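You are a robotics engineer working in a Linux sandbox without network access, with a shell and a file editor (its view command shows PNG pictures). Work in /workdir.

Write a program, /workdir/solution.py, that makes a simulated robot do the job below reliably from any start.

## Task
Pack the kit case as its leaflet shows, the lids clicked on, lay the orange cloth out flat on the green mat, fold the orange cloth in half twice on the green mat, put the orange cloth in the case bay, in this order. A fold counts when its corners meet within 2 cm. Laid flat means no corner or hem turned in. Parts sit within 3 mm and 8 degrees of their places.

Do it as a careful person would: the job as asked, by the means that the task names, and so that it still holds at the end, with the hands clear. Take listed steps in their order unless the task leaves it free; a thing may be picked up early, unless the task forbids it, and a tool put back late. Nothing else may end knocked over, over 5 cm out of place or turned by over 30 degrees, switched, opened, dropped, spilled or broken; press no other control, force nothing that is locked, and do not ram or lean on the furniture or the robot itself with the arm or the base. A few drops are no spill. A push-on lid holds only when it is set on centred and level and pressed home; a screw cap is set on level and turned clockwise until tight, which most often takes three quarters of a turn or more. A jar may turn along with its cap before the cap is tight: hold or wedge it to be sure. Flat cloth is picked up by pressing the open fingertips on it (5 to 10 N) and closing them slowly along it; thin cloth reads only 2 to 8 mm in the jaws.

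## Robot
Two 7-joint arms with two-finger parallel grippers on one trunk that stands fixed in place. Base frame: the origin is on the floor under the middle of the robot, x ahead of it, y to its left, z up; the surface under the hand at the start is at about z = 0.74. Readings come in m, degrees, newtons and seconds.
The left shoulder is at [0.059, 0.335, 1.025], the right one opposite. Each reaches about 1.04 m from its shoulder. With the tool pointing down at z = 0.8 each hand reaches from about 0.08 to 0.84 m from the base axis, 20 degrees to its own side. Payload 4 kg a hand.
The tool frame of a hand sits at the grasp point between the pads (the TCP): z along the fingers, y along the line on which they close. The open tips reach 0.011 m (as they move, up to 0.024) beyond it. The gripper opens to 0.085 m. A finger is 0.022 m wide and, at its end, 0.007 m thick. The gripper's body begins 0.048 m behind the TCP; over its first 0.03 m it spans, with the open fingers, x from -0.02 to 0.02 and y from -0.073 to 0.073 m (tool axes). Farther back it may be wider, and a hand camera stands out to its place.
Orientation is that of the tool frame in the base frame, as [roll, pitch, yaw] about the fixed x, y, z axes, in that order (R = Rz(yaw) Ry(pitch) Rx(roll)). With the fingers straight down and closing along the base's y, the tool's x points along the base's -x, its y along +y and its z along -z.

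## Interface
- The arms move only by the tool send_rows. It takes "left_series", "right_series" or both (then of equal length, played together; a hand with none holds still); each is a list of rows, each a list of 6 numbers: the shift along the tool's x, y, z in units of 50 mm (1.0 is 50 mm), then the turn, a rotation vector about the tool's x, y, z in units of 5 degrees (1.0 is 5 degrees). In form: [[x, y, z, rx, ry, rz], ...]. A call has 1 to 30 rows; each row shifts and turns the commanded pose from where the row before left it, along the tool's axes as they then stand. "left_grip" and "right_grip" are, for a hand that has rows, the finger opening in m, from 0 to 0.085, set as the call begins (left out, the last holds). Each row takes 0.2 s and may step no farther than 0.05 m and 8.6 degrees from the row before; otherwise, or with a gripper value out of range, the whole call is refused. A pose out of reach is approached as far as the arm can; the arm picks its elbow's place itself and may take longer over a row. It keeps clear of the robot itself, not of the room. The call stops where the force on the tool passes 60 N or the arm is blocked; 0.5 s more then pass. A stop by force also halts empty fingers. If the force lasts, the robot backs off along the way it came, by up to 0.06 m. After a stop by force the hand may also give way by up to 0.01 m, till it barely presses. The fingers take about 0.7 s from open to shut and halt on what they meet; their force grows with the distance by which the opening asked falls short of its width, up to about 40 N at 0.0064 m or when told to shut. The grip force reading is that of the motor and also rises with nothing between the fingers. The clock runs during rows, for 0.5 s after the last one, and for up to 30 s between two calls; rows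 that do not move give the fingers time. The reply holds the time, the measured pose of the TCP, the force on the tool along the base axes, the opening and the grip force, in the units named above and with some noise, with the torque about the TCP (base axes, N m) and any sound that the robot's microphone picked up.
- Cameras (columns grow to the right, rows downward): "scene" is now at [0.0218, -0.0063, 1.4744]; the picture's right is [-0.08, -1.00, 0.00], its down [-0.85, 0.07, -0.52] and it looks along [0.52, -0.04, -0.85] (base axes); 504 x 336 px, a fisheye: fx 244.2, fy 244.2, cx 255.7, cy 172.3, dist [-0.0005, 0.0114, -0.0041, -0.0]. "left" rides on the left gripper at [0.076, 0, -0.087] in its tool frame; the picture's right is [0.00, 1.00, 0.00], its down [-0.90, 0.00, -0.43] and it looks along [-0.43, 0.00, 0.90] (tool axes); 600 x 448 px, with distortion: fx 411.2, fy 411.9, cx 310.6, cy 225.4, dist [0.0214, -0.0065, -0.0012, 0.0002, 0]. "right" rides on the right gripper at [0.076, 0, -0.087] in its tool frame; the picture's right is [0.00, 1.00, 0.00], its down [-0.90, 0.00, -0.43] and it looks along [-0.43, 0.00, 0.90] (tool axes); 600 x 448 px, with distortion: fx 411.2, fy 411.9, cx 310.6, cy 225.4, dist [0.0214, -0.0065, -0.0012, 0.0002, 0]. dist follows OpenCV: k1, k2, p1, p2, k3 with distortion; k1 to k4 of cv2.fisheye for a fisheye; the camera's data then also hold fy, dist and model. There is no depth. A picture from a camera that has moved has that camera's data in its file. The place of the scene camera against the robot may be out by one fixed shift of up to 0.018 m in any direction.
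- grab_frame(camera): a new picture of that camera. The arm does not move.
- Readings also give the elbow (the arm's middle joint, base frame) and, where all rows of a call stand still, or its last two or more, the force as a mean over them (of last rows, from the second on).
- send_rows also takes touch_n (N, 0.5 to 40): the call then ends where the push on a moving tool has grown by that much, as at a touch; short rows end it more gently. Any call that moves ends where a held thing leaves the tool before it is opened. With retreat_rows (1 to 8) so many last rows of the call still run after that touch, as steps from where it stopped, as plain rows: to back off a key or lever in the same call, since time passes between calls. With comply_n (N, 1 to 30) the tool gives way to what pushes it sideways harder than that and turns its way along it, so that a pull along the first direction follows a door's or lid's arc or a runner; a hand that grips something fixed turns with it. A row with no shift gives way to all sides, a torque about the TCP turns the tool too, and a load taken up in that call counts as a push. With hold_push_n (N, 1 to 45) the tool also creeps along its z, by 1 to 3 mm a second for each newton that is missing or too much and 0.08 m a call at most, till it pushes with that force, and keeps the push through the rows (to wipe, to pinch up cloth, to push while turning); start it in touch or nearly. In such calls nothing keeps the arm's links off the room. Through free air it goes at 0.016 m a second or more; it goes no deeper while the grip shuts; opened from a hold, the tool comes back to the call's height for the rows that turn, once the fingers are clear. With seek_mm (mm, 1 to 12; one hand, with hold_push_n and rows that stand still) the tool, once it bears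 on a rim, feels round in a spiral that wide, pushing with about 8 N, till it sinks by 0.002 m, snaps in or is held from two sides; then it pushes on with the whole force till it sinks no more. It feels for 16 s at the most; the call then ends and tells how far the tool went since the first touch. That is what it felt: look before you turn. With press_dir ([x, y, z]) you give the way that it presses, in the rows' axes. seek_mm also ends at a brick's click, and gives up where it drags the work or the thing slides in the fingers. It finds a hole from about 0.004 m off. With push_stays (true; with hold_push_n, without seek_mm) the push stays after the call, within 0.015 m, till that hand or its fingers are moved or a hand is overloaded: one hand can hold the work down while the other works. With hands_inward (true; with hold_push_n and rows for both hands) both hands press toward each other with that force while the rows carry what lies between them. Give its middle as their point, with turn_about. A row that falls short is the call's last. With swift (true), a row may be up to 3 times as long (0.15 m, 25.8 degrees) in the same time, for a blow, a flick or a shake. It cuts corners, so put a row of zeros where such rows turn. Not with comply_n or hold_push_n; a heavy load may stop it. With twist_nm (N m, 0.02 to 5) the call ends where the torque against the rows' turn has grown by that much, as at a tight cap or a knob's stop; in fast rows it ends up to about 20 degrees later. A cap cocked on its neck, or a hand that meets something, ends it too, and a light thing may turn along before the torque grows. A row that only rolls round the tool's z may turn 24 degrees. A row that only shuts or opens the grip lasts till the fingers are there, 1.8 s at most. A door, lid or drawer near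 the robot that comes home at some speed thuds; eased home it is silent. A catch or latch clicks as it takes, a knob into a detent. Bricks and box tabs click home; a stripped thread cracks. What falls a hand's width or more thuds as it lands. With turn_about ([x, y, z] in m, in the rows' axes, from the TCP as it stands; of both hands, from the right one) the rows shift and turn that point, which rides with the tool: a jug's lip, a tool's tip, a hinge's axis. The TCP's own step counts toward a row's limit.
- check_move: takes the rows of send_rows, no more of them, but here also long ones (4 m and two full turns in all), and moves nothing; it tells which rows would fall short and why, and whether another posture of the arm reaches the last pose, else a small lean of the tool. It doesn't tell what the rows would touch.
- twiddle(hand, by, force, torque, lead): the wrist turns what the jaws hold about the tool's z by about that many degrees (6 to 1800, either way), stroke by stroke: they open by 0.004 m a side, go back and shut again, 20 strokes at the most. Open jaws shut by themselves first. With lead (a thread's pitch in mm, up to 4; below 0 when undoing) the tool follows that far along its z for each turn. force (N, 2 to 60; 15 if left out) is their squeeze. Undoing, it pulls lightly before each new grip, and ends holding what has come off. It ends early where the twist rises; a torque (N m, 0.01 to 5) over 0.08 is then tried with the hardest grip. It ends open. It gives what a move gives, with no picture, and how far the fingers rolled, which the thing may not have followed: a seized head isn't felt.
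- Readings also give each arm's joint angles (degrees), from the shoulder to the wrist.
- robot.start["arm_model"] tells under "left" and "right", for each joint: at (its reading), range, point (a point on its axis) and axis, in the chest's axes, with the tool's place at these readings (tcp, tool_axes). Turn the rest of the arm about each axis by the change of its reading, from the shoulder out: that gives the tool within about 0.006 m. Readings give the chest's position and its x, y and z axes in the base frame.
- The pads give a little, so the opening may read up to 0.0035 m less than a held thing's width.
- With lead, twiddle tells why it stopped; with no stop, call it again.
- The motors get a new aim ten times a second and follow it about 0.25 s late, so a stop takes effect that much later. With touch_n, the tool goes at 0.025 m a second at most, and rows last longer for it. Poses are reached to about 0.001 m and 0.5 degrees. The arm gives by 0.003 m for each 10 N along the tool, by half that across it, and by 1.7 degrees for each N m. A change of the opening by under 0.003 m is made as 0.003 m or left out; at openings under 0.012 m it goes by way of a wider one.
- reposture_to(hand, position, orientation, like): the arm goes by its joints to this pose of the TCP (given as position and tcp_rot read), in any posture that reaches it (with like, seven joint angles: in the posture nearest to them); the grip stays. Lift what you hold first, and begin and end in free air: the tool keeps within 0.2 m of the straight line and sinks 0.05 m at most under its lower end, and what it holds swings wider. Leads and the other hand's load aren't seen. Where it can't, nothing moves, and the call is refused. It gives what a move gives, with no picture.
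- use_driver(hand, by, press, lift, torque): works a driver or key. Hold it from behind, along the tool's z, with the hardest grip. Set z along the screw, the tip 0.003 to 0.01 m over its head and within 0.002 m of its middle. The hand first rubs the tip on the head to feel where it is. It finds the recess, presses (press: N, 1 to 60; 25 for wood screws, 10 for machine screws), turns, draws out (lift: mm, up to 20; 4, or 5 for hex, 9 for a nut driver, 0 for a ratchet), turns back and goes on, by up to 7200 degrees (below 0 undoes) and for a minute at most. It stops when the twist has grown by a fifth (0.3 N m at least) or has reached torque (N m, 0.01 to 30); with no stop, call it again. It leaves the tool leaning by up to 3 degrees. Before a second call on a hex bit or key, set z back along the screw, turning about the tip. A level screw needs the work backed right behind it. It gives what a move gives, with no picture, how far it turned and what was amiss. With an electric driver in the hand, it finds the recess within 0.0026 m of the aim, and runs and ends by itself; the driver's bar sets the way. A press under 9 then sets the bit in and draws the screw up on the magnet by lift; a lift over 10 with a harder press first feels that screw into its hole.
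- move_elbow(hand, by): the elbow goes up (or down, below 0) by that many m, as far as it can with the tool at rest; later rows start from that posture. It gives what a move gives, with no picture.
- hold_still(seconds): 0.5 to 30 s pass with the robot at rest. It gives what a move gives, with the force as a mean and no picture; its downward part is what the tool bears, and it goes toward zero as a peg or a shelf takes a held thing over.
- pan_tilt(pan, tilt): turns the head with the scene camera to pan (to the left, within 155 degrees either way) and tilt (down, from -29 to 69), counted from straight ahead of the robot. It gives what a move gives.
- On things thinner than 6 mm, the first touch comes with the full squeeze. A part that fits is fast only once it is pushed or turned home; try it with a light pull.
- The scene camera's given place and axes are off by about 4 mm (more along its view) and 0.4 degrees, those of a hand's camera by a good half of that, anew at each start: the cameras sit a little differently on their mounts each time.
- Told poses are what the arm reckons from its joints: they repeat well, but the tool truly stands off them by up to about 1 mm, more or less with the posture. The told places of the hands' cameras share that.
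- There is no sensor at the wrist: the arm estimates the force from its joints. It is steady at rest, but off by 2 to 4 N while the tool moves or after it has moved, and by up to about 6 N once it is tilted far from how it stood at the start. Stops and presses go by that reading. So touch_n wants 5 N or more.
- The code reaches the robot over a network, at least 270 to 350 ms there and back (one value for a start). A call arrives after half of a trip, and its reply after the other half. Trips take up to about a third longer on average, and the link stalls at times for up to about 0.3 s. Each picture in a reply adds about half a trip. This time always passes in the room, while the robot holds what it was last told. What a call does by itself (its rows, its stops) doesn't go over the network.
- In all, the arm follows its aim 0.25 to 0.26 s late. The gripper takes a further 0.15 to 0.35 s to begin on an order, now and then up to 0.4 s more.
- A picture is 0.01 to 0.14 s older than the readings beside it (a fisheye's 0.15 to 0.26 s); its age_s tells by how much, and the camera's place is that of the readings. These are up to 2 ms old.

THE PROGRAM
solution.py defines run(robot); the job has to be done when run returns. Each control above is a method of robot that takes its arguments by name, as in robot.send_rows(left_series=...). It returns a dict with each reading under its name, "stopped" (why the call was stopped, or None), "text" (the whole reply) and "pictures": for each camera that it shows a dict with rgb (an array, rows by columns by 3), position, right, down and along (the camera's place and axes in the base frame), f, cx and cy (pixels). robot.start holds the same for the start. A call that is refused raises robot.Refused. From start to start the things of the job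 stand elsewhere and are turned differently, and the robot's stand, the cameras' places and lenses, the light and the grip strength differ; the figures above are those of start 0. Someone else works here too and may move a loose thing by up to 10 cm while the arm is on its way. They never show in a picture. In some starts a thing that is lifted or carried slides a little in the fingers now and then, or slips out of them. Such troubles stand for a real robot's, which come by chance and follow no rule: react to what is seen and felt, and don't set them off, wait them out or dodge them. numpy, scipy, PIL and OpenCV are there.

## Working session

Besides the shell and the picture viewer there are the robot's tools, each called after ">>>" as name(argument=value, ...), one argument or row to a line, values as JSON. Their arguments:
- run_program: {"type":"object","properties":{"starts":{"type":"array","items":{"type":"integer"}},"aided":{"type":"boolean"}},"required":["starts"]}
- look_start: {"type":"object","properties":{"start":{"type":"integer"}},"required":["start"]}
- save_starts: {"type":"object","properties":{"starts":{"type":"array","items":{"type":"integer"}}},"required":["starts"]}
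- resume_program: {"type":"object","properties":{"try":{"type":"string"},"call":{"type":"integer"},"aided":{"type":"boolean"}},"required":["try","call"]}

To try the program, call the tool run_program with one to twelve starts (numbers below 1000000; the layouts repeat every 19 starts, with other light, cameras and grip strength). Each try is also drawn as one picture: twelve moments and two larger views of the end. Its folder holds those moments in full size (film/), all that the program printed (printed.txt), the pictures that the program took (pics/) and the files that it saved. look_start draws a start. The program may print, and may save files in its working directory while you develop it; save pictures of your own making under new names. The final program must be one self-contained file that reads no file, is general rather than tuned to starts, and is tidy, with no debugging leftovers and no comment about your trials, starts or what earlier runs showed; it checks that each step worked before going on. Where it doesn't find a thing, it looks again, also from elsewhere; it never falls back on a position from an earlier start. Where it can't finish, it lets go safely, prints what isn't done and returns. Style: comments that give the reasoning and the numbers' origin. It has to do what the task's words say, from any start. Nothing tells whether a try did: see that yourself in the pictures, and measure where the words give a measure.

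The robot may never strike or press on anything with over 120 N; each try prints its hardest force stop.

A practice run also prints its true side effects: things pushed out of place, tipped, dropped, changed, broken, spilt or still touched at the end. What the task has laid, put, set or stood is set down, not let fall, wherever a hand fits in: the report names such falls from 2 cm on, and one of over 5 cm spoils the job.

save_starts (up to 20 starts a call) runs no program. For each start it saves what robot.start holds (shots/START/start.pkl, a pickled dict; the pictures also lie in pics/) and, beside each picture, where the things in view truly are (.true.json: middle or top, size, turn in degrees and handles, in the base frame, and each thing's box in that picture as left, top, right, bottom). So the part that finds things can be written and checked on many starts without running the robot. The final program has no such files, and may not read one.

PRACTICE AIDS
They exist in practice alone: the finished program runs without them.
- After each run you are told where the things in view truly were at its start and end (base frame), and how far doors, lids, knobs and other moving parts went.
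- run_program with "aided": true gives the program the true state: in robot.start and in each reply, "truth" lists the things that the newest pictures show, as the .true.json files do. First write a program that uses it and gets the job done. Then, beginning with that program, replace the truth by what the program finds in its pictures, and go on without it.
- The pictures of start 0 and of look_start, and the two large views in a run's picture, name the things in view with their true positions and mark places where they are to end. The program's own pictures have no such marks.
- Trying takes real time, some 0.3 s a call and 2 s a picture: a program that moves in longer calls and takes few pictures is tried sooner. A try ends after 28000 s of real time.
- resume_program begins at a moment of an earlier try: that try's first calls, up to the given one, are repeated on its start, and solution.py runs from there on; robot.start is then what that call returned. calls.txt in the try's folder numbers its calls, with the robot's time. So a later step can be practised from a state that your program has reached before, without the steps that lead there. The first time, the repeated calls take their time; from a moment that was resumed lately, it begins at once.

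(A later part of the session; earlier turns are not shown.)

```bash
cd /workdir; cat src/28_eyes.py src/30_kit.py src/35_outline.py
```

```text
# ---------------------------------------------------------------------------------- looking

class Eyes:
    """Takes the pictures, with each hand's camera corrected once it has been calibrated."""

    def __init__(self, arms):
        self.arms = arms
        self.fix = {camera: np.zeros(6) for camera in (*HANDS, 'scene')}
        self.mounts = {hand: [] for hand in HANDS}

    def reading_offset(self, hand):
        """The pose readings stand up to 1 mm off the frame in which the camera's place is told.

        That offset is fixed in the room while the mount turns with the hand, so pictures at
        several yaws tell them apart.
        """
        model = [np.hstack([np.eye(3), axes]) for _, axes in self.mounts[hand]] + [0.5 * np.eye(3, 6)]
        told = [place for place, _ in self.mounts[hand]] + [np.zeros(3)]
        return np.linalg.lstsq(np.concatenate(model), np.concatenate(told), rcond=None)[0][:3]

    def look(self, camera):
        picture = dict(self.arms.call('grab_frame', camera=camera)['pictures'][camera])
        if camera not in HANDS:
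            return View(picture)
        tcp, axes = self.arms.frame(camera)
        self.mounts[camera].append((picture['position'] - tcp, axes))
        picture['position'] = picture['position'] - self.reading_offset(camera)
        view = View(picture, self.fix[camera])
        view.hide_fingers(tcp, axes, self.arms.width(camera))
        return view

    def look_from(self, hand, p, grip=None):
        self.arms.go(hand, reachable(hand, p), grip, settle=1)
        return self.look(hand)

    @staticmethod
    def above(hand, xy):
        """The camera 45 cm over xy; the hand leans by the camera's own 25 degrees to look straight down."""
        return reachable(hand, pose(xy - vec(0.022, 0), 1.06, 180 * SIDE[hand], (25, 0)))

    def overhead(self, hand, xy, grip=None):
        self.arms.rise([hand], 0.88)
        return self.look_from(hand, self.above(hand, xy), grip)

    def find_work(self):
        """The mat and the case, roughly, from the head's camera.  Both hands must be at rest."""
        bench = Plan((0.1, -0.9), (1.1, 0.9), 0.005)
        for pan, tilt in ((0, 55), (30, 50), (-30, 50)):
            self.arms.call('pan_tilt', pan=pan, tilt=tilt)
            view = self.look('scene')
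            mat, _, mat_score = find_rectangle([view], 'green', MAT, TABLE, bench)
            case, yaw, case_score = find_rectangle([view], 'wood', CASE, TABLE + 0.015, bench,
                                                   range(-40, 41, 5))
            if min(mat_score, case_score) > 0.4:
                return mat, Case(case, yaw), view
        raise Trouble('the mat and the case are nowhere to be seen')

    def calibrate(self, hand, mat):
        """One view of the mat from high up and three low ones with the hand turned.

        Gives the mat's middle as the first of them shows it.
        """
        side = SIDE[hand]
        views = [self.overhead(hand, mat, WIDE)]
        for z, yaw in ((0.93, 180), (0.87, 90), (0.87, 260)):
            views.append(self.look_from(hand, pose(mat + vec(-0.14, 0.08 * side), z, yaw * side)))
        try:
            self.fix[hand] = calibrate(views)
        except Trouble as trouble:
            print(f'The {hand} camera stays as told: {trouble}.')
        views[0].correct(self.fix[hand])
        self.arms.park([hand])
        return find_rectangle(views[:1], 'green', MAT, TABLE, Plan(mat - 0.36, mat + 0.36, 0.0025))[0]


# ---------------------------------------------------------------------------------- packing the kit

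PACKER = 'left'                             # the case stands on this hand's side
PUSHER = ('dark', 'pusher')
CARRY_Z = 0.85                              # a held part's foot then clears the packed ones
HOVER_Z = 0.84
FOUND = 0.55                                # a part in view scores about 0.8, anything else under 0.5


def name_of(part):
    return ' '.join(part)


class Kit:
    """Pots into their wells, lids onto their pots, then the pusher, as the leaflet numbers them."""

    def __init__(self, arms, eyes, case, front_view):
        self.arms, self.eyes, self.case = arms, eyes, case
        self.find_case()
        order = self.case.colour_order(front_view)
        say('NOTE', order)
        self.homes = {(colour, kind): well for kind in ('pot', 'lid') for colour, well in zip(order, WELLS)}
        self.homes[PUSHER] = HOLE
        self.packed = set()
        self.places = {}
        self.cloth = np.zeros((0, 2))
        self.taken_at = None

    def loose(self):
        return [part for part in self.homes if part not in self.packed]

    def find_case(self):
        """From straight above where it last was: first by its colour, then by its edges."""
        for shift in ((-0.05, 0), (-0.10, -0.10), (-0.10, 0.10)):
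            view = self.eyes.overhead(PACKER, self.case.xy + shift)
            case, clearness = self.case.refitted([view], 0.008, 0.0013)
            if clearness < 0.65:
                plan = Plan(self.case.xy - 0.35, self.case.xy + 0.35, 0.003)
                xy, yaw, _ = find_rectangle([view], 'wood', CASE, BLOCK_TOP, plan, range(-45, 46, 3))
                case, clearness = Case(xy, yaw).refitted([view], 0.012, 0.0015)
            if clearness >= 0.65:
                self.case = case
                return view
        raise Trouble('the case is not to be seen')

    def survey(self):
        """Find the case and the loose parts; they lie before the case and on the mat."""
        views = [self.find_case()]
        views += [self.eyes.overhead(PACKER, self.case.xy + vec(-0.18, y), WIDE) for y in (0.09, -0.11, -0.31)]
        plan = Plan(self.case.xy - vec(0.45, 0.62), self.case.xy + vec(0.2, 0.32), 0.002)
        self.places = {}
        self.spot(views, plan)
        cloth = sum(plan.of(view, view.colour('cloth'), TABLE + 0.01) for view in views) \
            > 0.7 * sum(plan.of(view, view.clear, TABLE + 0.01) for view in views) + 0.1
        cloth = cv2.morphologyEx(cloth.astype(np.uint8), cv2.MORPH_OPEN, plan.disc(0.014)) > 0
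        self.cloth = plan.xy[cloth & (self.case.distance(plan.xy) > 0.01)][::7]

    def spot(self, views, plan):
        """Note where these views show loose parts; gives those that they show."""
        seen = {}
        for part in self.loose():
            found = find_part(views, part, plan, lambda xy: self.case.distance(xy) > 0.005)
            if found and found[0][1] > FOUND:
                seen[part] = found[0][0]
        self.places.update(seen)
        return seen

    def grasp_yaw(self, part, opening):
        """The yaw that leaves the open fingers and their links most room."""
        xy = self.places[part]

        def room(yaw):
            along = np.array([side * (opening / 2 + out) for side in (1, -1) for out in (0.004, 0.02)])
            fingers = xy + along[:, None] * heading(yaw + 90)
            gaps = [0.03, self.case.distance(fingers).min()]
            gaps += [norm(fingers - place).min() - SHAPES[other[1]].radius
                     for other, place in self.places.items() if other != part]
            if len(self.cloth):
                gaps.append(norm(fingers[:, None] - self.cloth).min() + 0.005)
            return min(gaps) - 1e-5 * abs(yaw - 90)

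        return max(range(70, 250, 10), key=room)

    def close_look(self, part, opening):
        """Hover over the part and find it again: it may have been moved meanwhile."""
        for _ in range(3):
            if part not in self.places:
                self.survey()
                continue
            self.arms.rise([PACKER], HOVER_Z)
            xy = self.places[part]
            view = self.eyes.look_from(PACKER, pose(xy, HOVER_Z, self.grasp_yaw(part, opening)), opening)
            if part not in self.spot([view], Plan(xy - 0.13, xy + 0.13, 0.002)):
                del self.places[part]
            elif norm(self.places[part] - xy) < 0.01:
                return
        raise Trouble(f'the {name_of(part)} is not to be found')

    def take(self, part):
        """Grip the standing part.  Gives its foot in the tool's axes, and the in-hand fit of that."""
        arms, shape = self.arms, SHAPES[part[1]]
        opening = 2 * shape.radius + 0.018
        self.close_look(part, opening)
        grip = pose(self.places[part], TABLE + shape.grip, self.grasp_yaw(part, opening))
        arms.go(PACKER, shifted(grip, z=shape.height - shape.grip + 0.025), speed=0.1)
        if arms.go(PACKER, grip, speed=0.025, settle=1, touch_n=7)['stopped']:
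            raise Trouble(f'the fingers met something on their way to the {name_of(part)}')
        # 9 mm under the width gives the full squeeze, so that the part does not swing in the pads.
        arms.hold({PACKER: 2 * shape.radius - 0.009}, 2)
        view = self.eyes.look(PACKER)
        xy, clearness = fit_standing([view], part[1], arms.pose(PACKER)[:2], TABLE, 0.005)
        if not self.holds(part) or clearness < 0.6:
            raise Trouble(f'the {name_of(part)} is not in the jaws')
        del self.places[part]
        self.taken_at = grip
        fingertips, axes = arms.pose(PACKER)[:3], arms.frame(PACKER)[1]
        return (at_height(xy, TABLE) - fingertips) @ axes, fit_held(view, part[1], fingertips, axes)

    def holds(self, part):
        return abs(self.arms.width(PACKER) + 0.001 - 2 * SHAPES[part[1]].radius) < 0.004

    def aim(self, part, grasp):
        """Look past the held part at its place.  Gives that place, the part's foot and its tilt."""
        arms, (foot, (first_shift, first_tilt, _)) = self.arms, grasp
        for _ in range(3):
            yaw = 90 + self.case.yaw
            arms.rise([PACKER], CARRY_Z)
            view = self.eyes.look_from(PACKER, pose(self.case.at(self.homes[part]) + 0.03 * heading(yaw), CARRY_Z, yaw))
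            if not self.holds(part):
                raise Trouble(f'the {name_of(part)} has slipped out')
            case, clearness = self.case.refitted([view], 0.005, 0.0007)
            if clearness > 0.6:
                break
            self.find_case()
        else:
            raise Trouble('the case is not where it was seen')
        self.case = case
        place = case.at(self.homes[part])
        if part[1] == 'lid':
            place, score = fit_part([view], (part[0], 'pot'), place, CASE_FLOOR, 0.003)
            if score < 0.4:
                raise Trouble(f'the {part[0]} pot does not stand open in its well')
        shift, tilt, _ = fit_held(view, part[1], arms.pose(PACKER)[:3], arms.frame(PACKER)[1])
        slide, tilt = shift - first_shift, tilt - first_tilt
        say('HELD', part, (foot * 1000).round(1), (slide * 1000).round(1), round(tilt, 1), round(clearness, 2))
        # The fit scatters by half a millimetre and a degree; smaller changes are none.
        if norm(slide) < 0.0012 and abs(tilt) < 2.5:
            return place, foot, 0.0
        return place, foot + slide * (1, 0, 1), tilt if abs(tilt) > 2.5 else 0.0

    def insert(self, part, place, foot, tilt):
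        """Twist the part in like a cork.

        The wells leave 0.6 mm all round, less than the arm's error, and their chamfers are too
        rough to guide a straight push.  While the part turns, friction acts round it and no
        longer against its sliding to the middle.
        """
        arms, shape = self.arms, SHAPES[part[1]]

        def with_foot_at(z, twist):
            yaw = 90 + self.case.yaw + twist
            p = pose(place, z, yaw, tilt * heading(yaw))
            p[:3] -= tool_frame(p)[1] @ foot
            return p

        arms.go(PACKER, with_foot_at(shape.mouth + 0.018, -25), settle=1)
        arms.go(PACKER, with_foot_at(shape.mouth + 0.002, -25), speed=0.05, settle=1)
        twists = [*np.linspace(-25, 25, 8), *np.linspace(25, -25, 9)[1:], -19, -13, -7, 0]
        slow_end = max(shape.mouth - 0.006, shape.seat + 0.002)
        heights = [*np.linspace(shape.mouth + 0.0015, slow_end, 16), *np.linspace(slow_end, shape.seat - 0.002, 5)[1:]]
        heard = arms.play({PACKER: list(map(with_foot_at, heights, twists))}, touch_n=12)['text']

        def depth_left():
            return (arms.pose(PACKER)[:3] + arms.frame(PACKER)[1] @ foot)[2] - shape.seat

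        if part[1] == 'lid' and depth_left() < 0.0045:
            heard += arms.play({PACKER: [arms.pose(PACKER)] * 7}, hold_push_n=25)['text']
        say('INSERT', part, round(depth_left() * 1000, 1), 'snap' in heard)
        return depth_left() < shape.mouth - shape.seat - 0.003, 'snap' in heard

    def let_go(self, part):
        self.taken_at = None
        self.arms.hold({PACKER: 2 * SHAPES[part[1]].radius + 0.012}, 2)
        self.arms.rise([PACKER], CARRY_Z)

    def put_back(self, part):
        """After trouble: a part that is still in the jaws is set down where it stood."""
        arms = self.arms
        if self.taken_at is not None and self.holds(part):
            arms.rise([PACKER], CARRY_Z)
            arms.go(PACKER, pose(self.taken_at[:2], CARRY_Z, self.taken_at[3]))
            arms.go(PACKER, shifted(self.taken_at, z=0.025), speed=0.1)
            arms.go(PACKER, self.taken_at, speed=0.025, touch_n=7)
        self.taken_at = None
        arms.hold({PACKER: 2 * SHAPES[part[1]].radius + 0.018}, 2)
        arms.rise([PACKER], CARRY_Z)

    def seated(self, part):
        """Does the part stand upright at its place?  Tilted by 8 degrees its top is 5 mm off."""
        yaw, home = 90 + self.case.yaw, self.case.at(self.homes[part])
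        view = self.eyes.look_from(PACKER, pose(home + 0.02 * heading(yaw), CARRY_Z + 0.01, yaw), WIDE)
        case, clearness = self.case.refitted([view], 0.005, 0.0007)
        if clearness > 0.6:
            self.case = case
        home = self.case.at(self.homes[part])
        xy, score = fit_part([view], part, home, SHAPES[part[1]].seat, 0.006)
        say('SEATED', part, ((xy - home) * 1000).round(1), round(score, 2), round(clearness, 2))
        return score > 0.4 and norm(xy - home) < (0.005 if part == PUSHER else 0.003)

    def press(self, part):
        """Fingertips on the part's top or rim, with the 30 N that the firmest push fit takes."""
        arms, shape = self.arms, SHAPES[part[1]]
        top = pose(self.case.at(self.homes[part]), shape.seat + shape.height, 90 + self.case.yaw)
        arms.go(PACKER, shifted(top, z=0.025), 0.034 if part[1] == 'pot' else 0.006, settle=2)
        heard = arms.go(PACKER, shifted(top, z=-0.005), speed=0.025, touch_n=6)['text']
        heard += arms.play({PACKER: [arms.pose(PACKER)] * 8}, hold_push_n=30)['text']
        height = arms.pose(PACKER)[2] - top[2]
        arms.rise([PACKER], CARRY_Z)
        say('PRESS', part, round(height * 1000, 1), 'snap' in heard)
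        return 'snap' in heard or height < 0.002

    def put(self, part):
        grasp = self.take(part)
        for _ in range(3):
            entered, clicked = self.insert(part, *self.aim(part, grasp))
            if entered or clicked:
                break
        else:
            raise Trouble(f'the {name_of(part)} does not go in')
        self.let_go(part)
        # The depth is only reckoned from the hand, in which the part may have slid; so look.
        if not ((clicked or part[1] != 'lid') and self.seated(part) or self.press(part) and self.seated(part)):
            raise Trouble(f'the {name_of(part)} does not sit right')
        self.packed.add(part)

    def pack(self):
        self.survey()
        for part in self.loose():
            for _ in range(3):
                try:
                    self.put(part)
                    break
                except Trouble as trouble:
                    say('TROUBLE', trouble)
                    self.put_back(part)
                    self.places = {}
                    if self.seated(part) and self.press(part):
                        self.packed.add(part)
                        break
            else:
                raise Trouble(f'the {name_of(part)} could not be packed')
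        self.find_case()


# ---------------------------------------------------------------------------------- the cloth's outline

CLOTH = vec(0.354, 0.254)

# inward: the bearing of the corner's bisector.  index: its place along the outline.
Corner = namedtuple('Corner', 'xy inward score index')
Flaw = namedtuple('Flaw', 'xy inward missing')
# yaw: that of the long side.  flaw: how far the outline and the rectangle are apart at the worst.
Sheet = namedtuple('Sheet', 'xy yaw size flaw')


class Outline:
    """The cloth from above, as a closed line with a point every millimetre."""

    def __init__(self, views, masks, plan, z=TABLE):
        # Each spot is taken from the camera most nearly above it: folds stand up from the bench.
        seen = np.array([plan.of(view, view.clear, z) > 0.99 for view in views])
        nearest = np.argmin([norm(plan.xy - view.origin[:2]) for view in views] + 9.0 * ~seen, 0)
        share = np.choose(nearest, [plan.of(view, mask, z) for view, mask in zip(views, masks)])
        self.shade = np.choose(nearest, [plan.of(view, np.log(view.value + 0.02), z) for view in views])
        mask = cv2.morphologyEx((share > 0.5).astype(np.uint8), cv2.MORPH_CLOSE, plan.disc(0.002))
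        contours = cv2.findContours(mask, cv2.RETR_EXTERNAL, cv2.CHAIN_APPROX_NONE)[0]
        contour = max(contours, key=cv2.contourArea, default=None)
        self.area = 0 if contour is None else cv2.contourArea(contour) * plan.step ** 2
        if self.area < 0.025 ** 2:
            raise Trouble('the cloth is not in view')
        self.plan, self.mask = plan, cv2.drawContours(0 * mask, [contour], 0, 1, -1)
        self.middle = plan.xy[self.mask > 0].mean(0)
        line = gaussian_filter1d(plan.place(contour[:, 0]), 0.001 / plan.step, axis=0, mode='wrap')
        run = np.cumsum(norm(line - np.roll(line, 1, 0)))
        self.points = np.stack([np.interp(np.arange(0, run[-1], 0.001), run, values, period=run[-1])
                                for values in line.T], 1)
        well_seen = cv2.erode(seen.any(0).astype(np.uint8), plan.disc(0.003), borderValue=0)
        self.cut_off = self.at(well_seen, self.points) < 0.5

    def at(self, image, points):
        return View.sample(image, self.plan.cell(points).reshape(1, -1, 2)).reshape(points.shape[:-1])

    def stretch(self, first, last):
        count = len(self.points)
        return self.points[(first + np.arange((last - first) % count + 1)) % count]

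    def corners(self):
        """Points where two straight hems meet, best first.

        A fold also makes a point in the outline, but mostly a blunt one with curved sides, shaded
        where it stands up.  The cloth's own corners are square, sharp and evenly lit.
        """
        before, after = (np.roll(self.points, shift, 0) - self.points for shift in (14, -14))
        pointed = (before * after).sum(1) / (norm(before) * norm(after) + 1e-9)
        pointed[self.at(self.mask, self.points + (before + after) / 4) < 0.5] = -1
        peaks = (pointed == maximum_filter1d(pointed, 21, mode='wrap')) & (pointed > -0.75)
        found = []
        for index in np.flatnonzero(peaks & ~maximum_filter1d(self.cut_off, 21, mode='wrap')):
            tip, middles, ways, wobble = self.points[index], [], [], 0
            for hem in (self.stretch(index - 22, index - 4), self.stretch(index + 4, index + 22)):
                _, spread, axes = np.linalg.svd(hem - hem.mean(0))
                middles.append(hem.mean(0))
                ways.append(axes[0] * np.sign(axes[0] @ (hem.mean(0) - tip)))
                wobble += spread[1] / np.sqrt(len(hem)) / 2
            angle, inward = abs(wrap(bearing(ways[0]) - bearing(ways[1]))), bearing(ways[0] + ways[1])
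            runs = np.linalg.lstsq(np.stack([ways[0], -ways[1]], 1), middles[1] - middles[0], rcond=None)[0]
            meeting = middles[0] + runs[0] * ways[0]
            blunt = norm(self.stretch(index - 6, index + 6) - meeting).min()
            fan = heading(inward + np.linspace(-0.33, 0.33, 7) * angle).T
            uneven = self.at(self.shade, tip + np.linspace(0.006, 0.028, 8)[:, None, None] * fan).std()
            misses = vec((angle - 88) / 22, wobble / 0.0005, max(blunt - 0.0015, 0) / 0.002, uneven / 0.06)
            found.append(Corner(meeting if blunt < 0.004 else tip, inward, 4 / (4 + misses @ misses), index))
        return sorted(found, key=lambda corner: -corner.score)

    def between(self, a, b):
        """The shorter way along the outline between two corners: x along its chord, y inward."""
        line = min(self.stretch(a.index, b.index), self.stretch(b.index, a.index), key=len)
        return turned(line - line[0], -bearing(line[-1] - line[0]))

    def chord(self, xy, way):
        """Where the line through xy keeps 25 mm inside the outline: the middle and half length."""
        steps = np.arange(-0.2, 0.2, 0.002)
        inner = cv2.erode(self.mask, self.plan.disc(0.025))
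        inside = steps[self.at(inner, xy + steps[:, None] * heading(way)) > 0.5]
        if not len(inside):
            raise Trouble('the cloth has no room for the fingers')
        return (inside[0] + inside[-1]) / 2, (inside[-1] - inside[0]) / 2

    def flaws(self, sheet):
        """How much may be turned in at each of the sheet's sides, and at each of its corners."""
        sides, corners = [], []
        for quarter in range(4):
            inward, size = sheet.yaw + 90 * quarter, np.roll(sheet.size, quarter)
            line = sheet.xy + turned(np.linspace(*rectangle(size)[[0, 3]], 51), inward)
            gaps = norm(line[:, None] - self.points).min(1)
            sides.append(Flaw(line[25], wrap(inward), max(gaps[6:-6].max(), CLOTH[quarter % 2] - size[0])))
            corners.append(Flaw(line[0], wrap(inward + 45), gaps[0]))
        return sides, corners

    def halving_line(self, sheet, along):
        """A point and the bearing of the line midway between the two ends that lie along that way.

        The cloth keeps a slight shear, so that line is not always square to its sides.
        """
        x, y = turned(self.points - sheet.xy, -along).T
        ends = abs(y) < 0.8 * abs(y).max()
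        slope, offset = np.mean([np.polyfit(y[end], x[end], 1) for end in (ends & (x > 0), ends & (x < 0))], 0)
        return sheet.xy + offset * heading(along), along + 90 - np.degrees(np.arctan(slope))

    def sheet(self):
        """The rectangle that most of the outline follows."""
        def outside(values):
            return (abs(turned(self.points - values[:2], -values[2])) - values[3:] / 2).max(1)

        middle, size, yaw = cv2.minAreaRect(self.points.astype(np.float32))
        values = least_squares(outside, [*middle, yaw, *size], loss='soft_l1', f_scale=0.001,
                               x_scale=[1, 1, 400, 1, 1]).x
        xy, yaw, size = values[:2], values[2], values[3:]
        gaps = norm(xy + turned(rectangle(size), yaw)[:, None] - self.points).min(1)
        flaw = max(abs(outside(values)).max(), gaps.max())
        if size[1] > size[0]:
            yaw, size = yaw + 90, size[::-1]
        return Sheet(xy, wrap(yaw, 180), size, flaw)
```

```bash
cd /workdir; cat src/20_vision.py src/25_things.py
```

```text
# ---------------------------------------------------------------------------------- pictures
# A colour is (hue, half width of its hue band, least saturation), with room for a colour cast.

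COLOURS = {'red': (-2, 11, 0.45), 'yellow': (45, 10, 0.55), 'blue': (224, 25, 0.40),
           'green': (148, 35, 0.18), 'cloth': (19, 13, 0.36), 'wood': (24, 16, 0.30),
           'dark': (15, 13, 0.25)}
GRID = 0.05                                 # pitch of the lines printed on the mat
MAT = vec(0.46, 0.41)


def finger_reach(width):
    """How far the fingertips stand beyond the TCP: they swing on 57 mm links."""
    return TIP - 0.057 * (1 - np.cos(np.arcsin((width / 2 - 0.005) / 0.057)))


class View:
    """A picture and its camera.  fix is a shift and a turn of the camera along its own axes."""

    def __init__(self, picture, fix=np.zeros(6)):
        self.rgb = np.ascontiguousarray(picture['rgb'], np.uint8)
        self.told = vec(*picture['position']), np.array(
            [picture[axis] for axis in ('right', 'down', 'along')], float).T
        self.focal = vec(picture['f'], picture.get('fy', picture['f']))
        self.centre = vec(picture['cx'], picture['cy'])
        self.dist = vec(*picture.get('dist', [0] * 5))
        self.fisheye = picture.get('model') == 'fisheye'
        self.smooth = cv2.GaussianBlur(self.rgb.astype(np.float32) / 255, (0, 0), 0.7)
        self.hue, self.saturation, self.value = cv2.split(
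            cv2.cvtColor(self.smooth, cv2.COLOR_RGB2HSV))
        self.clear = np.ones(self.value.shape, np.uint8)
        self.correct(fix)

    def correct(self, fix):
        origin, axes = self.told
        self.origin = origin + axes @ fix[:3]
        self.axes = axes @ Rotation.from_rotvec(fix[3:]).as_matrix()

    def hide_fingers(self, tcp, axes, width):
        """Mark what the hand's own fingers cover: each pad and the links that widen behind it."""
        reach, inner = finger_reach(width), width / 2

        def box(half, across, along):
            return list(itertools.product((-half, half), across, along))

        pad = box(0.012, (inner + 0.0005, inner + 0.009), (reach + 0.001, reach - 0.039))
        knuckle = box(0.014, (inner + 0.006, inner + 0.021), (reach - 0.022, reach - 0.045))
        links = box(0.021, (0.03, inner + 0.04), (-0.045, -0.055))
        for corners, side in itertools.product((pad, pad[2:4] + pad[6:] + knuckle, knuckle + links), (1, -1)):
            pixels = self.pixels(tcp + vec(*corners) * (1, side, 1) @ axes.T)
            cv2.fillConvexPoly(self.clear, cv2.convexHull(pixels.round().astype(np.int32)), 0)

    def pixels(self, points):
        local = (points - self.origin) @ self.axes
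        flat = local[..., :2] / np.maximum(local[..., 2:], 1e-3)
        flat = flat * np.minimum(1, (30 if self.fisheye else 1.6) / (norm(flat)[..., None] + 1e-9))
        x, y = flat[..., 0], flat[..., 1]
        r2 = x * x + y * y + 1e-12
        if self.fisheye:
            angle = np.arctan(np.sqrt(r2))
            bent = angle * np.polyval([*self.dist[3::-1], 1], angle ** 2)
            return flat * (bent / np.sqrt(r2))[..., None] * self.focal + self.centre
        k1, k2, p1, p2, k3 = self.dist
        radial = 1 + r2 * (k1 + r2 * (k2 + r2 * k3))
        return np.stack([x * radial + 2 * p1 * x * y + p2 * (r2 + 2 * x * x),
                         y * radial + 2 * p2 * x * y + p1 * (r2 + 2 * y * y)], -1) \
            * self.focal + self.centre

    def rays(self, pixels):
        """Directions in the camera's own axes."""
        flat = ((np.asarray(pixels, float) - self.centre) / self.focal).reshape(-1, 1, 2)
        straighten = cv2.fisheye.undistortPoints if self.fisheye else cv2.undistortPoints
        return at_height(straighten(flat, np.eye(3), self.dist).reshape(-1, 2), 1.0)

    def hit(self, rays, z=TABLE):
        """Where rays meet the level z."""
        ways = rays @ self.axes.T
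        return self.origin[:2] + ways[:, :2] * ((z - self.origin[2]) / np.minimum(ways[:, 2], -1e-3))[:, None]

    def colour(self, name):
        hue, band, least = COLOURS[name]
        return ((abs(wrap(self.hue - hue)) < band) & (self.saturation > least)
                & (self.value > 0.08) & (self.clear > 0)).astype(np.uint8)

    def gradients(self):
        """The colour gradient's squares and product, summed over the three channels."""
        soft = cv2.GaussianBlur(self.smooth, (0, 0), 0.7)
        gy, gx = np.gradient(soft, axis=(0, 1)) / (soft.max(2, keepdims=True) + 0.15)
        return np.stack([(gx * gx).sum(2), (gx * gy).sum(2), (gy * gy).sum(2)], -1) \
            * self.clear[..., None]

    def edge(self, pixels, normals):
        """How clear an edge runs across each normal, 0 to 1; grain alone gives about 0.2."""
        nx, ny = normals.T
        weights = np.stack([nx * nx, 2 * nx * ny, ny * ny], -1).astype(np.float32)
        square = (self.sample(self.gradients, pixels) * weights).sum(-1)
        slope = np.sqrt(np.maximum(square, 0))
        return slope / (slope + 0.025)

    def sees(self, points):
        return self.sample(self.clear, self.pixels(points).reshape(1, -1, 2))[0] > 0.9

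    @staticmethod
    def sample(image, pixels):
        """The image at those pixels (an array of rows by columns by 2); zero outside it."""
        return cv2.remap(image.astype(np.float32), pixels.astype(np.float32), None, cv2.INTER_LINEAR)


class Plan:
    """A raster over the bench: rows run along x, columns along y."""

    def __init__(self, low, high, step):
        self.low, self.step = vec(*low), step
        self.xy = np.stack(np.meshgrid(*(np.arange(a, b, step) for a, b in zip(low, high)),
                                       indexing='ij'), -1)

    def of(self, view, image, z=TABLE):
        return view.sample(image, view.pixels(at_height(self.xy, z)))

    def place(self, points):
        """From OpenCV's (column, row) to the base frame."""
        return self.low + self.step * np.asarray(points, float)[..., ::-1]

    def cell(self, xy):
        return ((np.asarray(xy) - self.low) / self.step)[..., ::-1]

    def disc(self, radius):
        size = 2 * int(round(radius / self.step)) + 1
        return cv2.getStructuringElement(cv2.MORPH_ELLIPSE, (size, size))

    def best(self, score):
        index = np.unravel_index(np.argmax(score), score.shape)
        return self.xy[index], score[index]


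def grid_rays(view):
    """Rays through the middles of the mat's pale lines, found as ridges of brightness."""
    mat = cv2.morphologyEx(view.colour('green'), cv2.MORPH_CLOSE, np.ones((5, 5)))
    mat = cv2.erode(mat, np.ones((11, 11)), borderValue=0) > 0
    level = cv2.GaussianBlur(np.log(view.smooth.mean(2) + 0.02), (0, 0), 1.2)
    gy, gx = np.gradient(level)
    (gxy, gxx), gyy = np.gradient(gx), np.gradient(gy, axis=0)
    bend = (gxx + gyy) / 2 - np.hypot((gxx - gyy) / 2, gxy) - 1e-9
    across = 0.5 * np.arctan2(2 * gxy, gxx - gyy) + np.pi / 2
    offset = -(gx * np.cos(across) + gy * np.sin(across)) / bend
    if not mat.any():
        return np.zeros((0, 3))
    rows, columns = np.nonzero(mat & (abs(offset) < 0.6) & (bend < 0.4 * np.percentile(bend[mat], 2)))
    shift = offset[rows, columns, None] * heading(np.degrees(across[rows, columns])).T
    pixels = np.stack([columns, rows], 1) + shift
    return view.rays(pixels[::max(len(pixels) // 700, 1)])


def calibrate(views):
    """How a hand's camera really sits on its mount.

    The grid lies still while the hand turns, so there is one shift and turn of the camera that
    makes all views agree on it.  The prior is the stated 2 to 3 mm and quarter of a degree.
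    """
    rays = [grid_rays(view) for view in views]
    points = np.concatenate([view.hit(r) for view, r in zip(views, rays)])
    if len(points) < 300:
        raise Trouble("the mat's grid is not in view")
    middle = points.mean(0)

    def beat(angle):
        return np.exp(2j * np.pi * turned(points - middle, -angle) / GRID).mean(0)

    angle = max(np.arange(-45, 45, 0.5), key=lambda a: abs(beat(a)).sum())
    guess = np.r_[np.zeros(6), np.angle(beat(angle)) * GRID / 2 / np.pi, np.radians(angle)]

    def misfit(x):
        for view in views:
            view.correct(x[:6])
        seen = np.concatenate([view.hit(r) for view, r in zip(views, rays)])
        off = wrap(turned(seen - middle, -np.degrees(x[8])) - x[6:8], GRID)
        nearest = np.where(abs(off[:, 0]) < abs(off[:, 1]), off[:, 0], off[:, 1])
        return np.r_[nearest, x[:3] * 0.3, x[3:6] * 0.2]

    room = np.repeat([0.012, 0.02, 0.02], 3)
    bounds = guess - room, guess + room
    for loss, scale in (('soft_l1', 0.001), ('cauchy', 0.0004)):
        guess = least_squares(misfit, guess, bounds=bounds, loss=loss, f_scale=scale, x_scale=0.001).x
    if np.median(abs(misfit(guess))) > 0.001:
        raise Trouble("the views of the mat's grid do not agree")
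    return guess[:6]


def strokes(corners, closed=True):
    """A line through the corners as pieces of about 4 mm, each given by its two ends."""
    corners = np.asarray(corners, float)
    pieces = []
    for a, b in list(zip(corners, np.roll(corners, -1, 0)))[:None if closed else -1]:
        stops = np.linspace(a, b, max(round(norm(b - a) / 0.004), 1) + 1)
        pieces += zip(stops, stops[1:])
    return np.array(pieces)


def fit_edges(sights, moved, spans, steps):
    """Move a model till its edges lie on those in the pictures.

    sights pairs each view with the model's strokes in it; moved(points, values) places them.
    All values within the spans are tried, so that no single edge can catch the fit, and then
    twice more on finer steps.  Gives the values and the mean clearness of the edges.
    """
    best, steps = np.zeros(len(spans)), vec(*steps)
    counts = np.ceil(spans / steps)
    sights = [(view, lines[view.sees(lines.mean(1))]) for view, lines in sights]
    sights = [(view, lines) for view, lines in sights if len(lines)]
    if not sights:
        return best, 0.0
    for _ in range(3):
        trials = np.array(list(itertools.product(*(np.arange(-n, n + 1) for n in counts))))
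        total = 0
        for view, lines in sights:
            ends = view.pixels(moved(lines, best))
            middle, run = ends.mean(1), ends[:, 1] - ends[:, 0]
            normals = run[:, ::-1] * (1, -1) / (norm(run)[:, None] + 1e-9)
            rates = [view.pixels(moved(lines, best + step)).mean(1) - middle for step in np.diag(steps)]
            total = total + view.edge(middle + np.tensordot(trials, rates, 1), normals).sum(1)
        best = best + trials[np.argmax(total)] * steps
        steps, counts = steps / 3, [3] * len(steps)
    return best, total.max() / sum(len(lines) for _, lines in sights)


def rectangle(size):
    return np.array([(-1, -1), (1, -1), (1, 1), (-1, 1)]) * size / 2


def find_rectangle(views, colour, size, z, plan, yaws=(0,)):
    """Where a colour fills a rectangle and not the 3 cm round it: middle, yaw and a score to 1."""
    seen = sum(plan.of(view, view.clear, z) for view in views)
    votes = sum(plan.of(view, view.colour(colour), z) for view in views) - seen / 2
    share = votes / np.maximum(seen, 1)
    reach = int((norm(size) / 2 + 0.045) / plan.step)
    around = np.stack(np.mgrid[-reach:reach + 1, -reach:reach + 1], -1) * plan.step
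    found = []
    for yaw in yaws:
        out = (abs(turned(around, -yaw)) - size / 2).max(-1)
        inside, band = out < 0, (out >= 0) & (out < 0.03)
        score = cv2.filter2D(share, -1, inside / inside.sum() - band / band.sum(),
                             borderType=cv2.BORDER_CONSTANT)
        xy, value = plan.best(score)
        found.append((xy, yaw, value))
    return max(found, key=lambda entry: entry[2])


# ---------------------------------------------------------------------------------- the kit's things
# The case, in its own frame: a tray with 6 mm walls and, along its front, a block with the wells.

CASE = vec(0.236, 0.240)
CASE_FLOOR = TABLE + 0.006
BLOCK_TOP = TABLE + 0.022
WALL_TOP = TABLE + 0.030
BLOCK_BACK = -0.060
WELLS = [vec(-0.089, 0.084), vec(-0.089, 0.024), vec(-0.089, -0.036)]
HOLE = vec(-0.089, -0.090)
BAY_MIDDLE = vec(0.026, 0)
BAY = vec(0.172, 0.228)
LEAFLET_ORDER = ('red', 'yellow', 'blue')   # the pots from left to right

# The parts are turned shapes.  hulls: convex lengths from the top down, as (radius, height).
# rings: edges on the top.  grip: the fingertips' height over the foot.  seat: the foot's height
# once packed.  mouth: the height of the opening that it goes into.
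Shape = namedtuple('Shape', 'radius height hulls rings grip seat mouth')
SHAPES = {
    'pot': Shape(0.022, 0.042, [[(0.022, 0), (0.022, 0.042)]], [0.0219, 0.0191],
                 0.021, CASE_FLOOR, BLOCK_TOP),
    'lid': Shape(0.022, 0.016, [[(0.0219, 0.007), (0.0219, 0.015), (0.0213, 0.016)]], [0.0213],
                 0.0065, CASE_FLOOR + 0.036, CASE_FLOOR + 0.042),
    'pusher': Shape(0.012, 0.056, [[(0.009, 0.030), (0.012, 0.040), (0.012, 0.050), (0.009, 0.056)],
                                   [(0.0088, 0), (0.0088, 0.030)]], [0.009],
                    0.032, CASE_FLOOR, BLOCK_TOP)}


class Case:
    def __init__(self, xy, yaw):
        self.xy, self.yaw = xy, yaw

    def at(self, local):
        return self.xy + turned(local, self.yaw)

    def local(self, xy):
        return turned(xy - self.xy, -self.yaw)

    def distance(self, xy):
        return norm(np.maximum(abs(self.local(xy)) - CASE / 2, 0))

    def covers(self, view):
        """The case's part of a picture, with a margin; its wood is much like the cloth in colour."""
        box = np.concatenate([at_height(strokes(self.at(rectangle(CASE + 0.012)))[:, 0], z)
                              for z in (TABLE, WALL_TOP)])
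        hull = cv2.convexHull(view.pixels(box).round().astype(np.int32))
        return cv2.fillConvexPoly(0 * view.clear, hull, 1) > 0

    def edges(self):
        """The block's top, both edges of each well's chamfer and both of the walls' top."""
        x, y = CASE / 2
        loops = [at_height([(-x, -y), (BLOCK_BACK, -y), (BLOCK_BACK, y), (-x, y)], BLOCK_TOP),
                 at_height([(BLOCK_BACK, -y), (x, -y), (x, y), (BLOCK_BACK, y),
                            (BLOCK_BACK, y - 0.006), (x - 0.006, y - 0.006),
                            (x - 0.006, 0.006 - y), (BLOCK_BACK, 0.006 - y)], WALL_TOP)]
        for middle, radius in [*((well, 0.0226) for well in WELLS), (HOLE, 0.0094)]:
            loops += [at_height(middle + circle(radius + wider), BLOCK_TOP - 0.0015 + wider)
                      for wider in (0, 0.0015)]
        lines = np.concatenate([strokes(loop) for loop in loops])
        return at_height(self.at(lines[..., :2]), lines[..., 2])

    def refitted(self, views, span, step):
        """The case as these views show it, and how clearly.  It turns about its middle well."""
        pivot, lines = self.at(WELLS[1]), self.edges()

        def moved(points, values):
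            return at_height(pivot + values[:2] + turned(points[..., :2] - pivot, values[2]), points[..., 2])

        sights = []
        for view in views:
            covered = cv2.dilate(sum(view.colour(name) for name in LEAFLET_ORDER), np.ones((7, 7)))
            sights.append((view, lines[view.sample(covered, view.pixels(lines.mean(1))[None])[0] < 0.5]))
        degrees = np.degrees(1 / 0.15)          # per metre of shift at the case's far end
        values, clearness = fit_edges(sights, moved, [span, span, span * degrees],
                                      [step, step, step * degrees])
        return Case(moved(at_height(self.xy, 0), values)[:2], self.yaw + values[2]), clearness

    def colour_order(self, view):
        """The colour tags on the front, under the wells; they repeat the leaflet's picture."""
        patch = np.stack(np.meshgrid(np.linspace(-0.012, 0.012, 9), np.linspace(0.006, 0.016, 5)), -1)
        shares = {}
        for index, well in enumerate(WELLS):
            front = np.stack([0 * patch[..., 0] - CASE[0] / 2, well[1] + patch[..., 0]], -1)
            pixels = view.pixels(at_height(self.at(front), TABLE + patch[..., 1]))
            for name in LEAFLET_ORDER:
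                shares[index, name] = view.sample(view.colour(name), pixels).mean()
        order = max(itertools.permutations(LEAFLET_ORDER),
                    key=lambda order: sum(shares[entry] for entry in enumerate(order)))
        return order if min(shares[entry] for entry in enumerate(order)) > 0.3 else LEAFLET_ORDER


def part_edges(view, shape, foot, axes=np.eye(3)):
    """The edges that a part shows to a view: the rings on its top and its outline."""
    def ring(radius, height):
        return foot + at_height(circle(radius), height) @ axes.T

    lines = [strokes(ring(radius, shape.height)) for radius in shape.rings]
    nearer = []
    for hull in shape.hulls:
        points = np.concatenate([ring(*entry) for entry in hull])
        pixels = view.pixels(points).astype(np.float32)
        order = cv2.convexHull(pixels, returnPoints=False)[:, 0]
        outline = strokes(points[order])
        lines.append(outline[[all(cv2.pointPolygonTest(cover, tuple(pixel), False) < 0 for cover in nearer)
                              for pixel in view.pixels(outline.mean(1))]])
        nearer.append(pixels[order])
    return np.concatenate(lines)


def likeness(view, part, xy, z):
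    """0 to 1: is the top of the part's colour, set off from what is round it, and open or shut?

    A lid's face is even to within a tenth; inside a pot's rim the light falls off by a fifth
    or more.
    """
    colour, kind = part
    shape = SHAPES[kind]

    def ring(image, radius, depth=0.0):
        points = at_height(xy + circle(radius), z + shape.height - depth)
        return view.sample(image, view.pixels(points[shown])[None])[0]

    shown = view.sees(at_height(xy + circle(shape.radius), z + shape.height))
    if not shown.any():
        return 0.0
    filled = ring(view.colour(colour), shape.radius - 0.003, 0.002).mean()
    spilt = ring(view.colour(colour), shape.radius + 0.004, 0.006).mean()
    score = min(filled / 0.8, 1) * min((1 - spilt) / 0.4, 1)
    if kind == 'pusher':
        return score if z == TABLE else 1.0     # in the case it is brown on brown
    face = np.array([ring(view.value, radius) for radius in (0.005, 0.011, 0.0172)]) + 0.001
    dark, bright = np.percentile(face, [10, 90])
    under_rim = np.median(face[2] / (ring(view.value, 0.0208) + 0.001))
    shut = (np.clip((dark / bright - 0.82) / 0.08, 0, 1) + np.clip((under_rim - 0.9) / 0.07, 0, 1)) / 2
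    return score * (0.4 + 0.6 * (shut if kind == 'lid' else 1 - shut))


def fit_standing(views, kind, xy, z, span):
    """Where near xy a part stands on the level z, and how clear its edges are."""
    for reach in (span, 0.002):
        sights = [(view, part_edges(view, SHAPES[kind], at_height(xy, z))) for view in views]
        shift, clearness = fit_edges(sights, lambda points, shift: points + at_height(shift, 0),
                                     [reach, reach], [0.001, 0.001])
        xy = xy + shift
    return xy, clearness


def fit_part(views, part, xy, z=TABLE, span=0.012):
    """The same from the views that show its top, with a score of about 0.8 if it is that part."""
    shape = SHAPES[part[1]]
    top = at_height(xy + circle(shape.radius, 12), z + shape.height)
    views = [view for view in views if view.sees(top).mean() > 0.8]
    if not views:
        return xy, 0.0
    xy, clearness = fit_standing(views, part[1], xy, z, span)
    return xy, clearness * np.mean([likeness(view, part, xy, z) for view in views])


def fit_held(view, kind, fingertips, axes):
    """How a part sits in the jaws: its foot's shift in the tool's axes, and its tilt.

    The jaws centre it along y, so it can only slide along x and z and turn about y.
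    """
    shape = SHAPES[kind]
    upright = axes @ FINGERS_DOWN
    foot = fingertips - upright[:, 2] * shape.grip
    middle = foot + upright[:, 2] * (shape.grip + shape.height) / 2

    def moved(points, values):
        turn = Rotation.from_rotvec(axes[:, 1] * values[3], degrees=True).as_matrix()
        return middle + (points - middle) @ turn.T + axes @ values[:3]

    values, clearness = fit_edges([(view, part_edges(view, shape, foot, upright))], moved,
                                  [0.009, 0.001, 0.013, 12], [0.0008, 0.001, 0.001, 3])
    return (moved(foot, values) - foot) @ axes, values[3], clearness


def find_part(views, part, plan, allowed):
    """The places where a part may be, best first, each with its score."""
    colour, kind = part
    shape = SHAPES[kind]
    z = TABLE + shape.height - 0.004
    disc = plan.disc(shape.radius - 0.003).astype(np.float32)
    band = plan.disc(shape.radius + 0.014).astype(np.float32)
    patch, seen = 0, 0
    for view in views:
        mask = plan.of(view, view.colour(colour), z)
        inner, whole = (cv2.filter2D(mask, -1, kernel) for kernel in (disc, band))
        patch = patch + inner / disc.sum() - (whole - inner) / (band.sum() - disc.sum())
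        seen = seen + plan.of(view, view.clear, z)
    patch = np.where(allowed(plan.xy), patch / np.maximum(seen, 1), 0)
    found = []
    for _ in range(4):
        xy, value = plan.best(patch)
        if value < 0.2:
            break
        found.append(fit_part(views, part, xy))
        patch[norm(plan.xy - xy) < 0.03] = 0
    return sorted(found, key=lambda entry: -entry[1])
```

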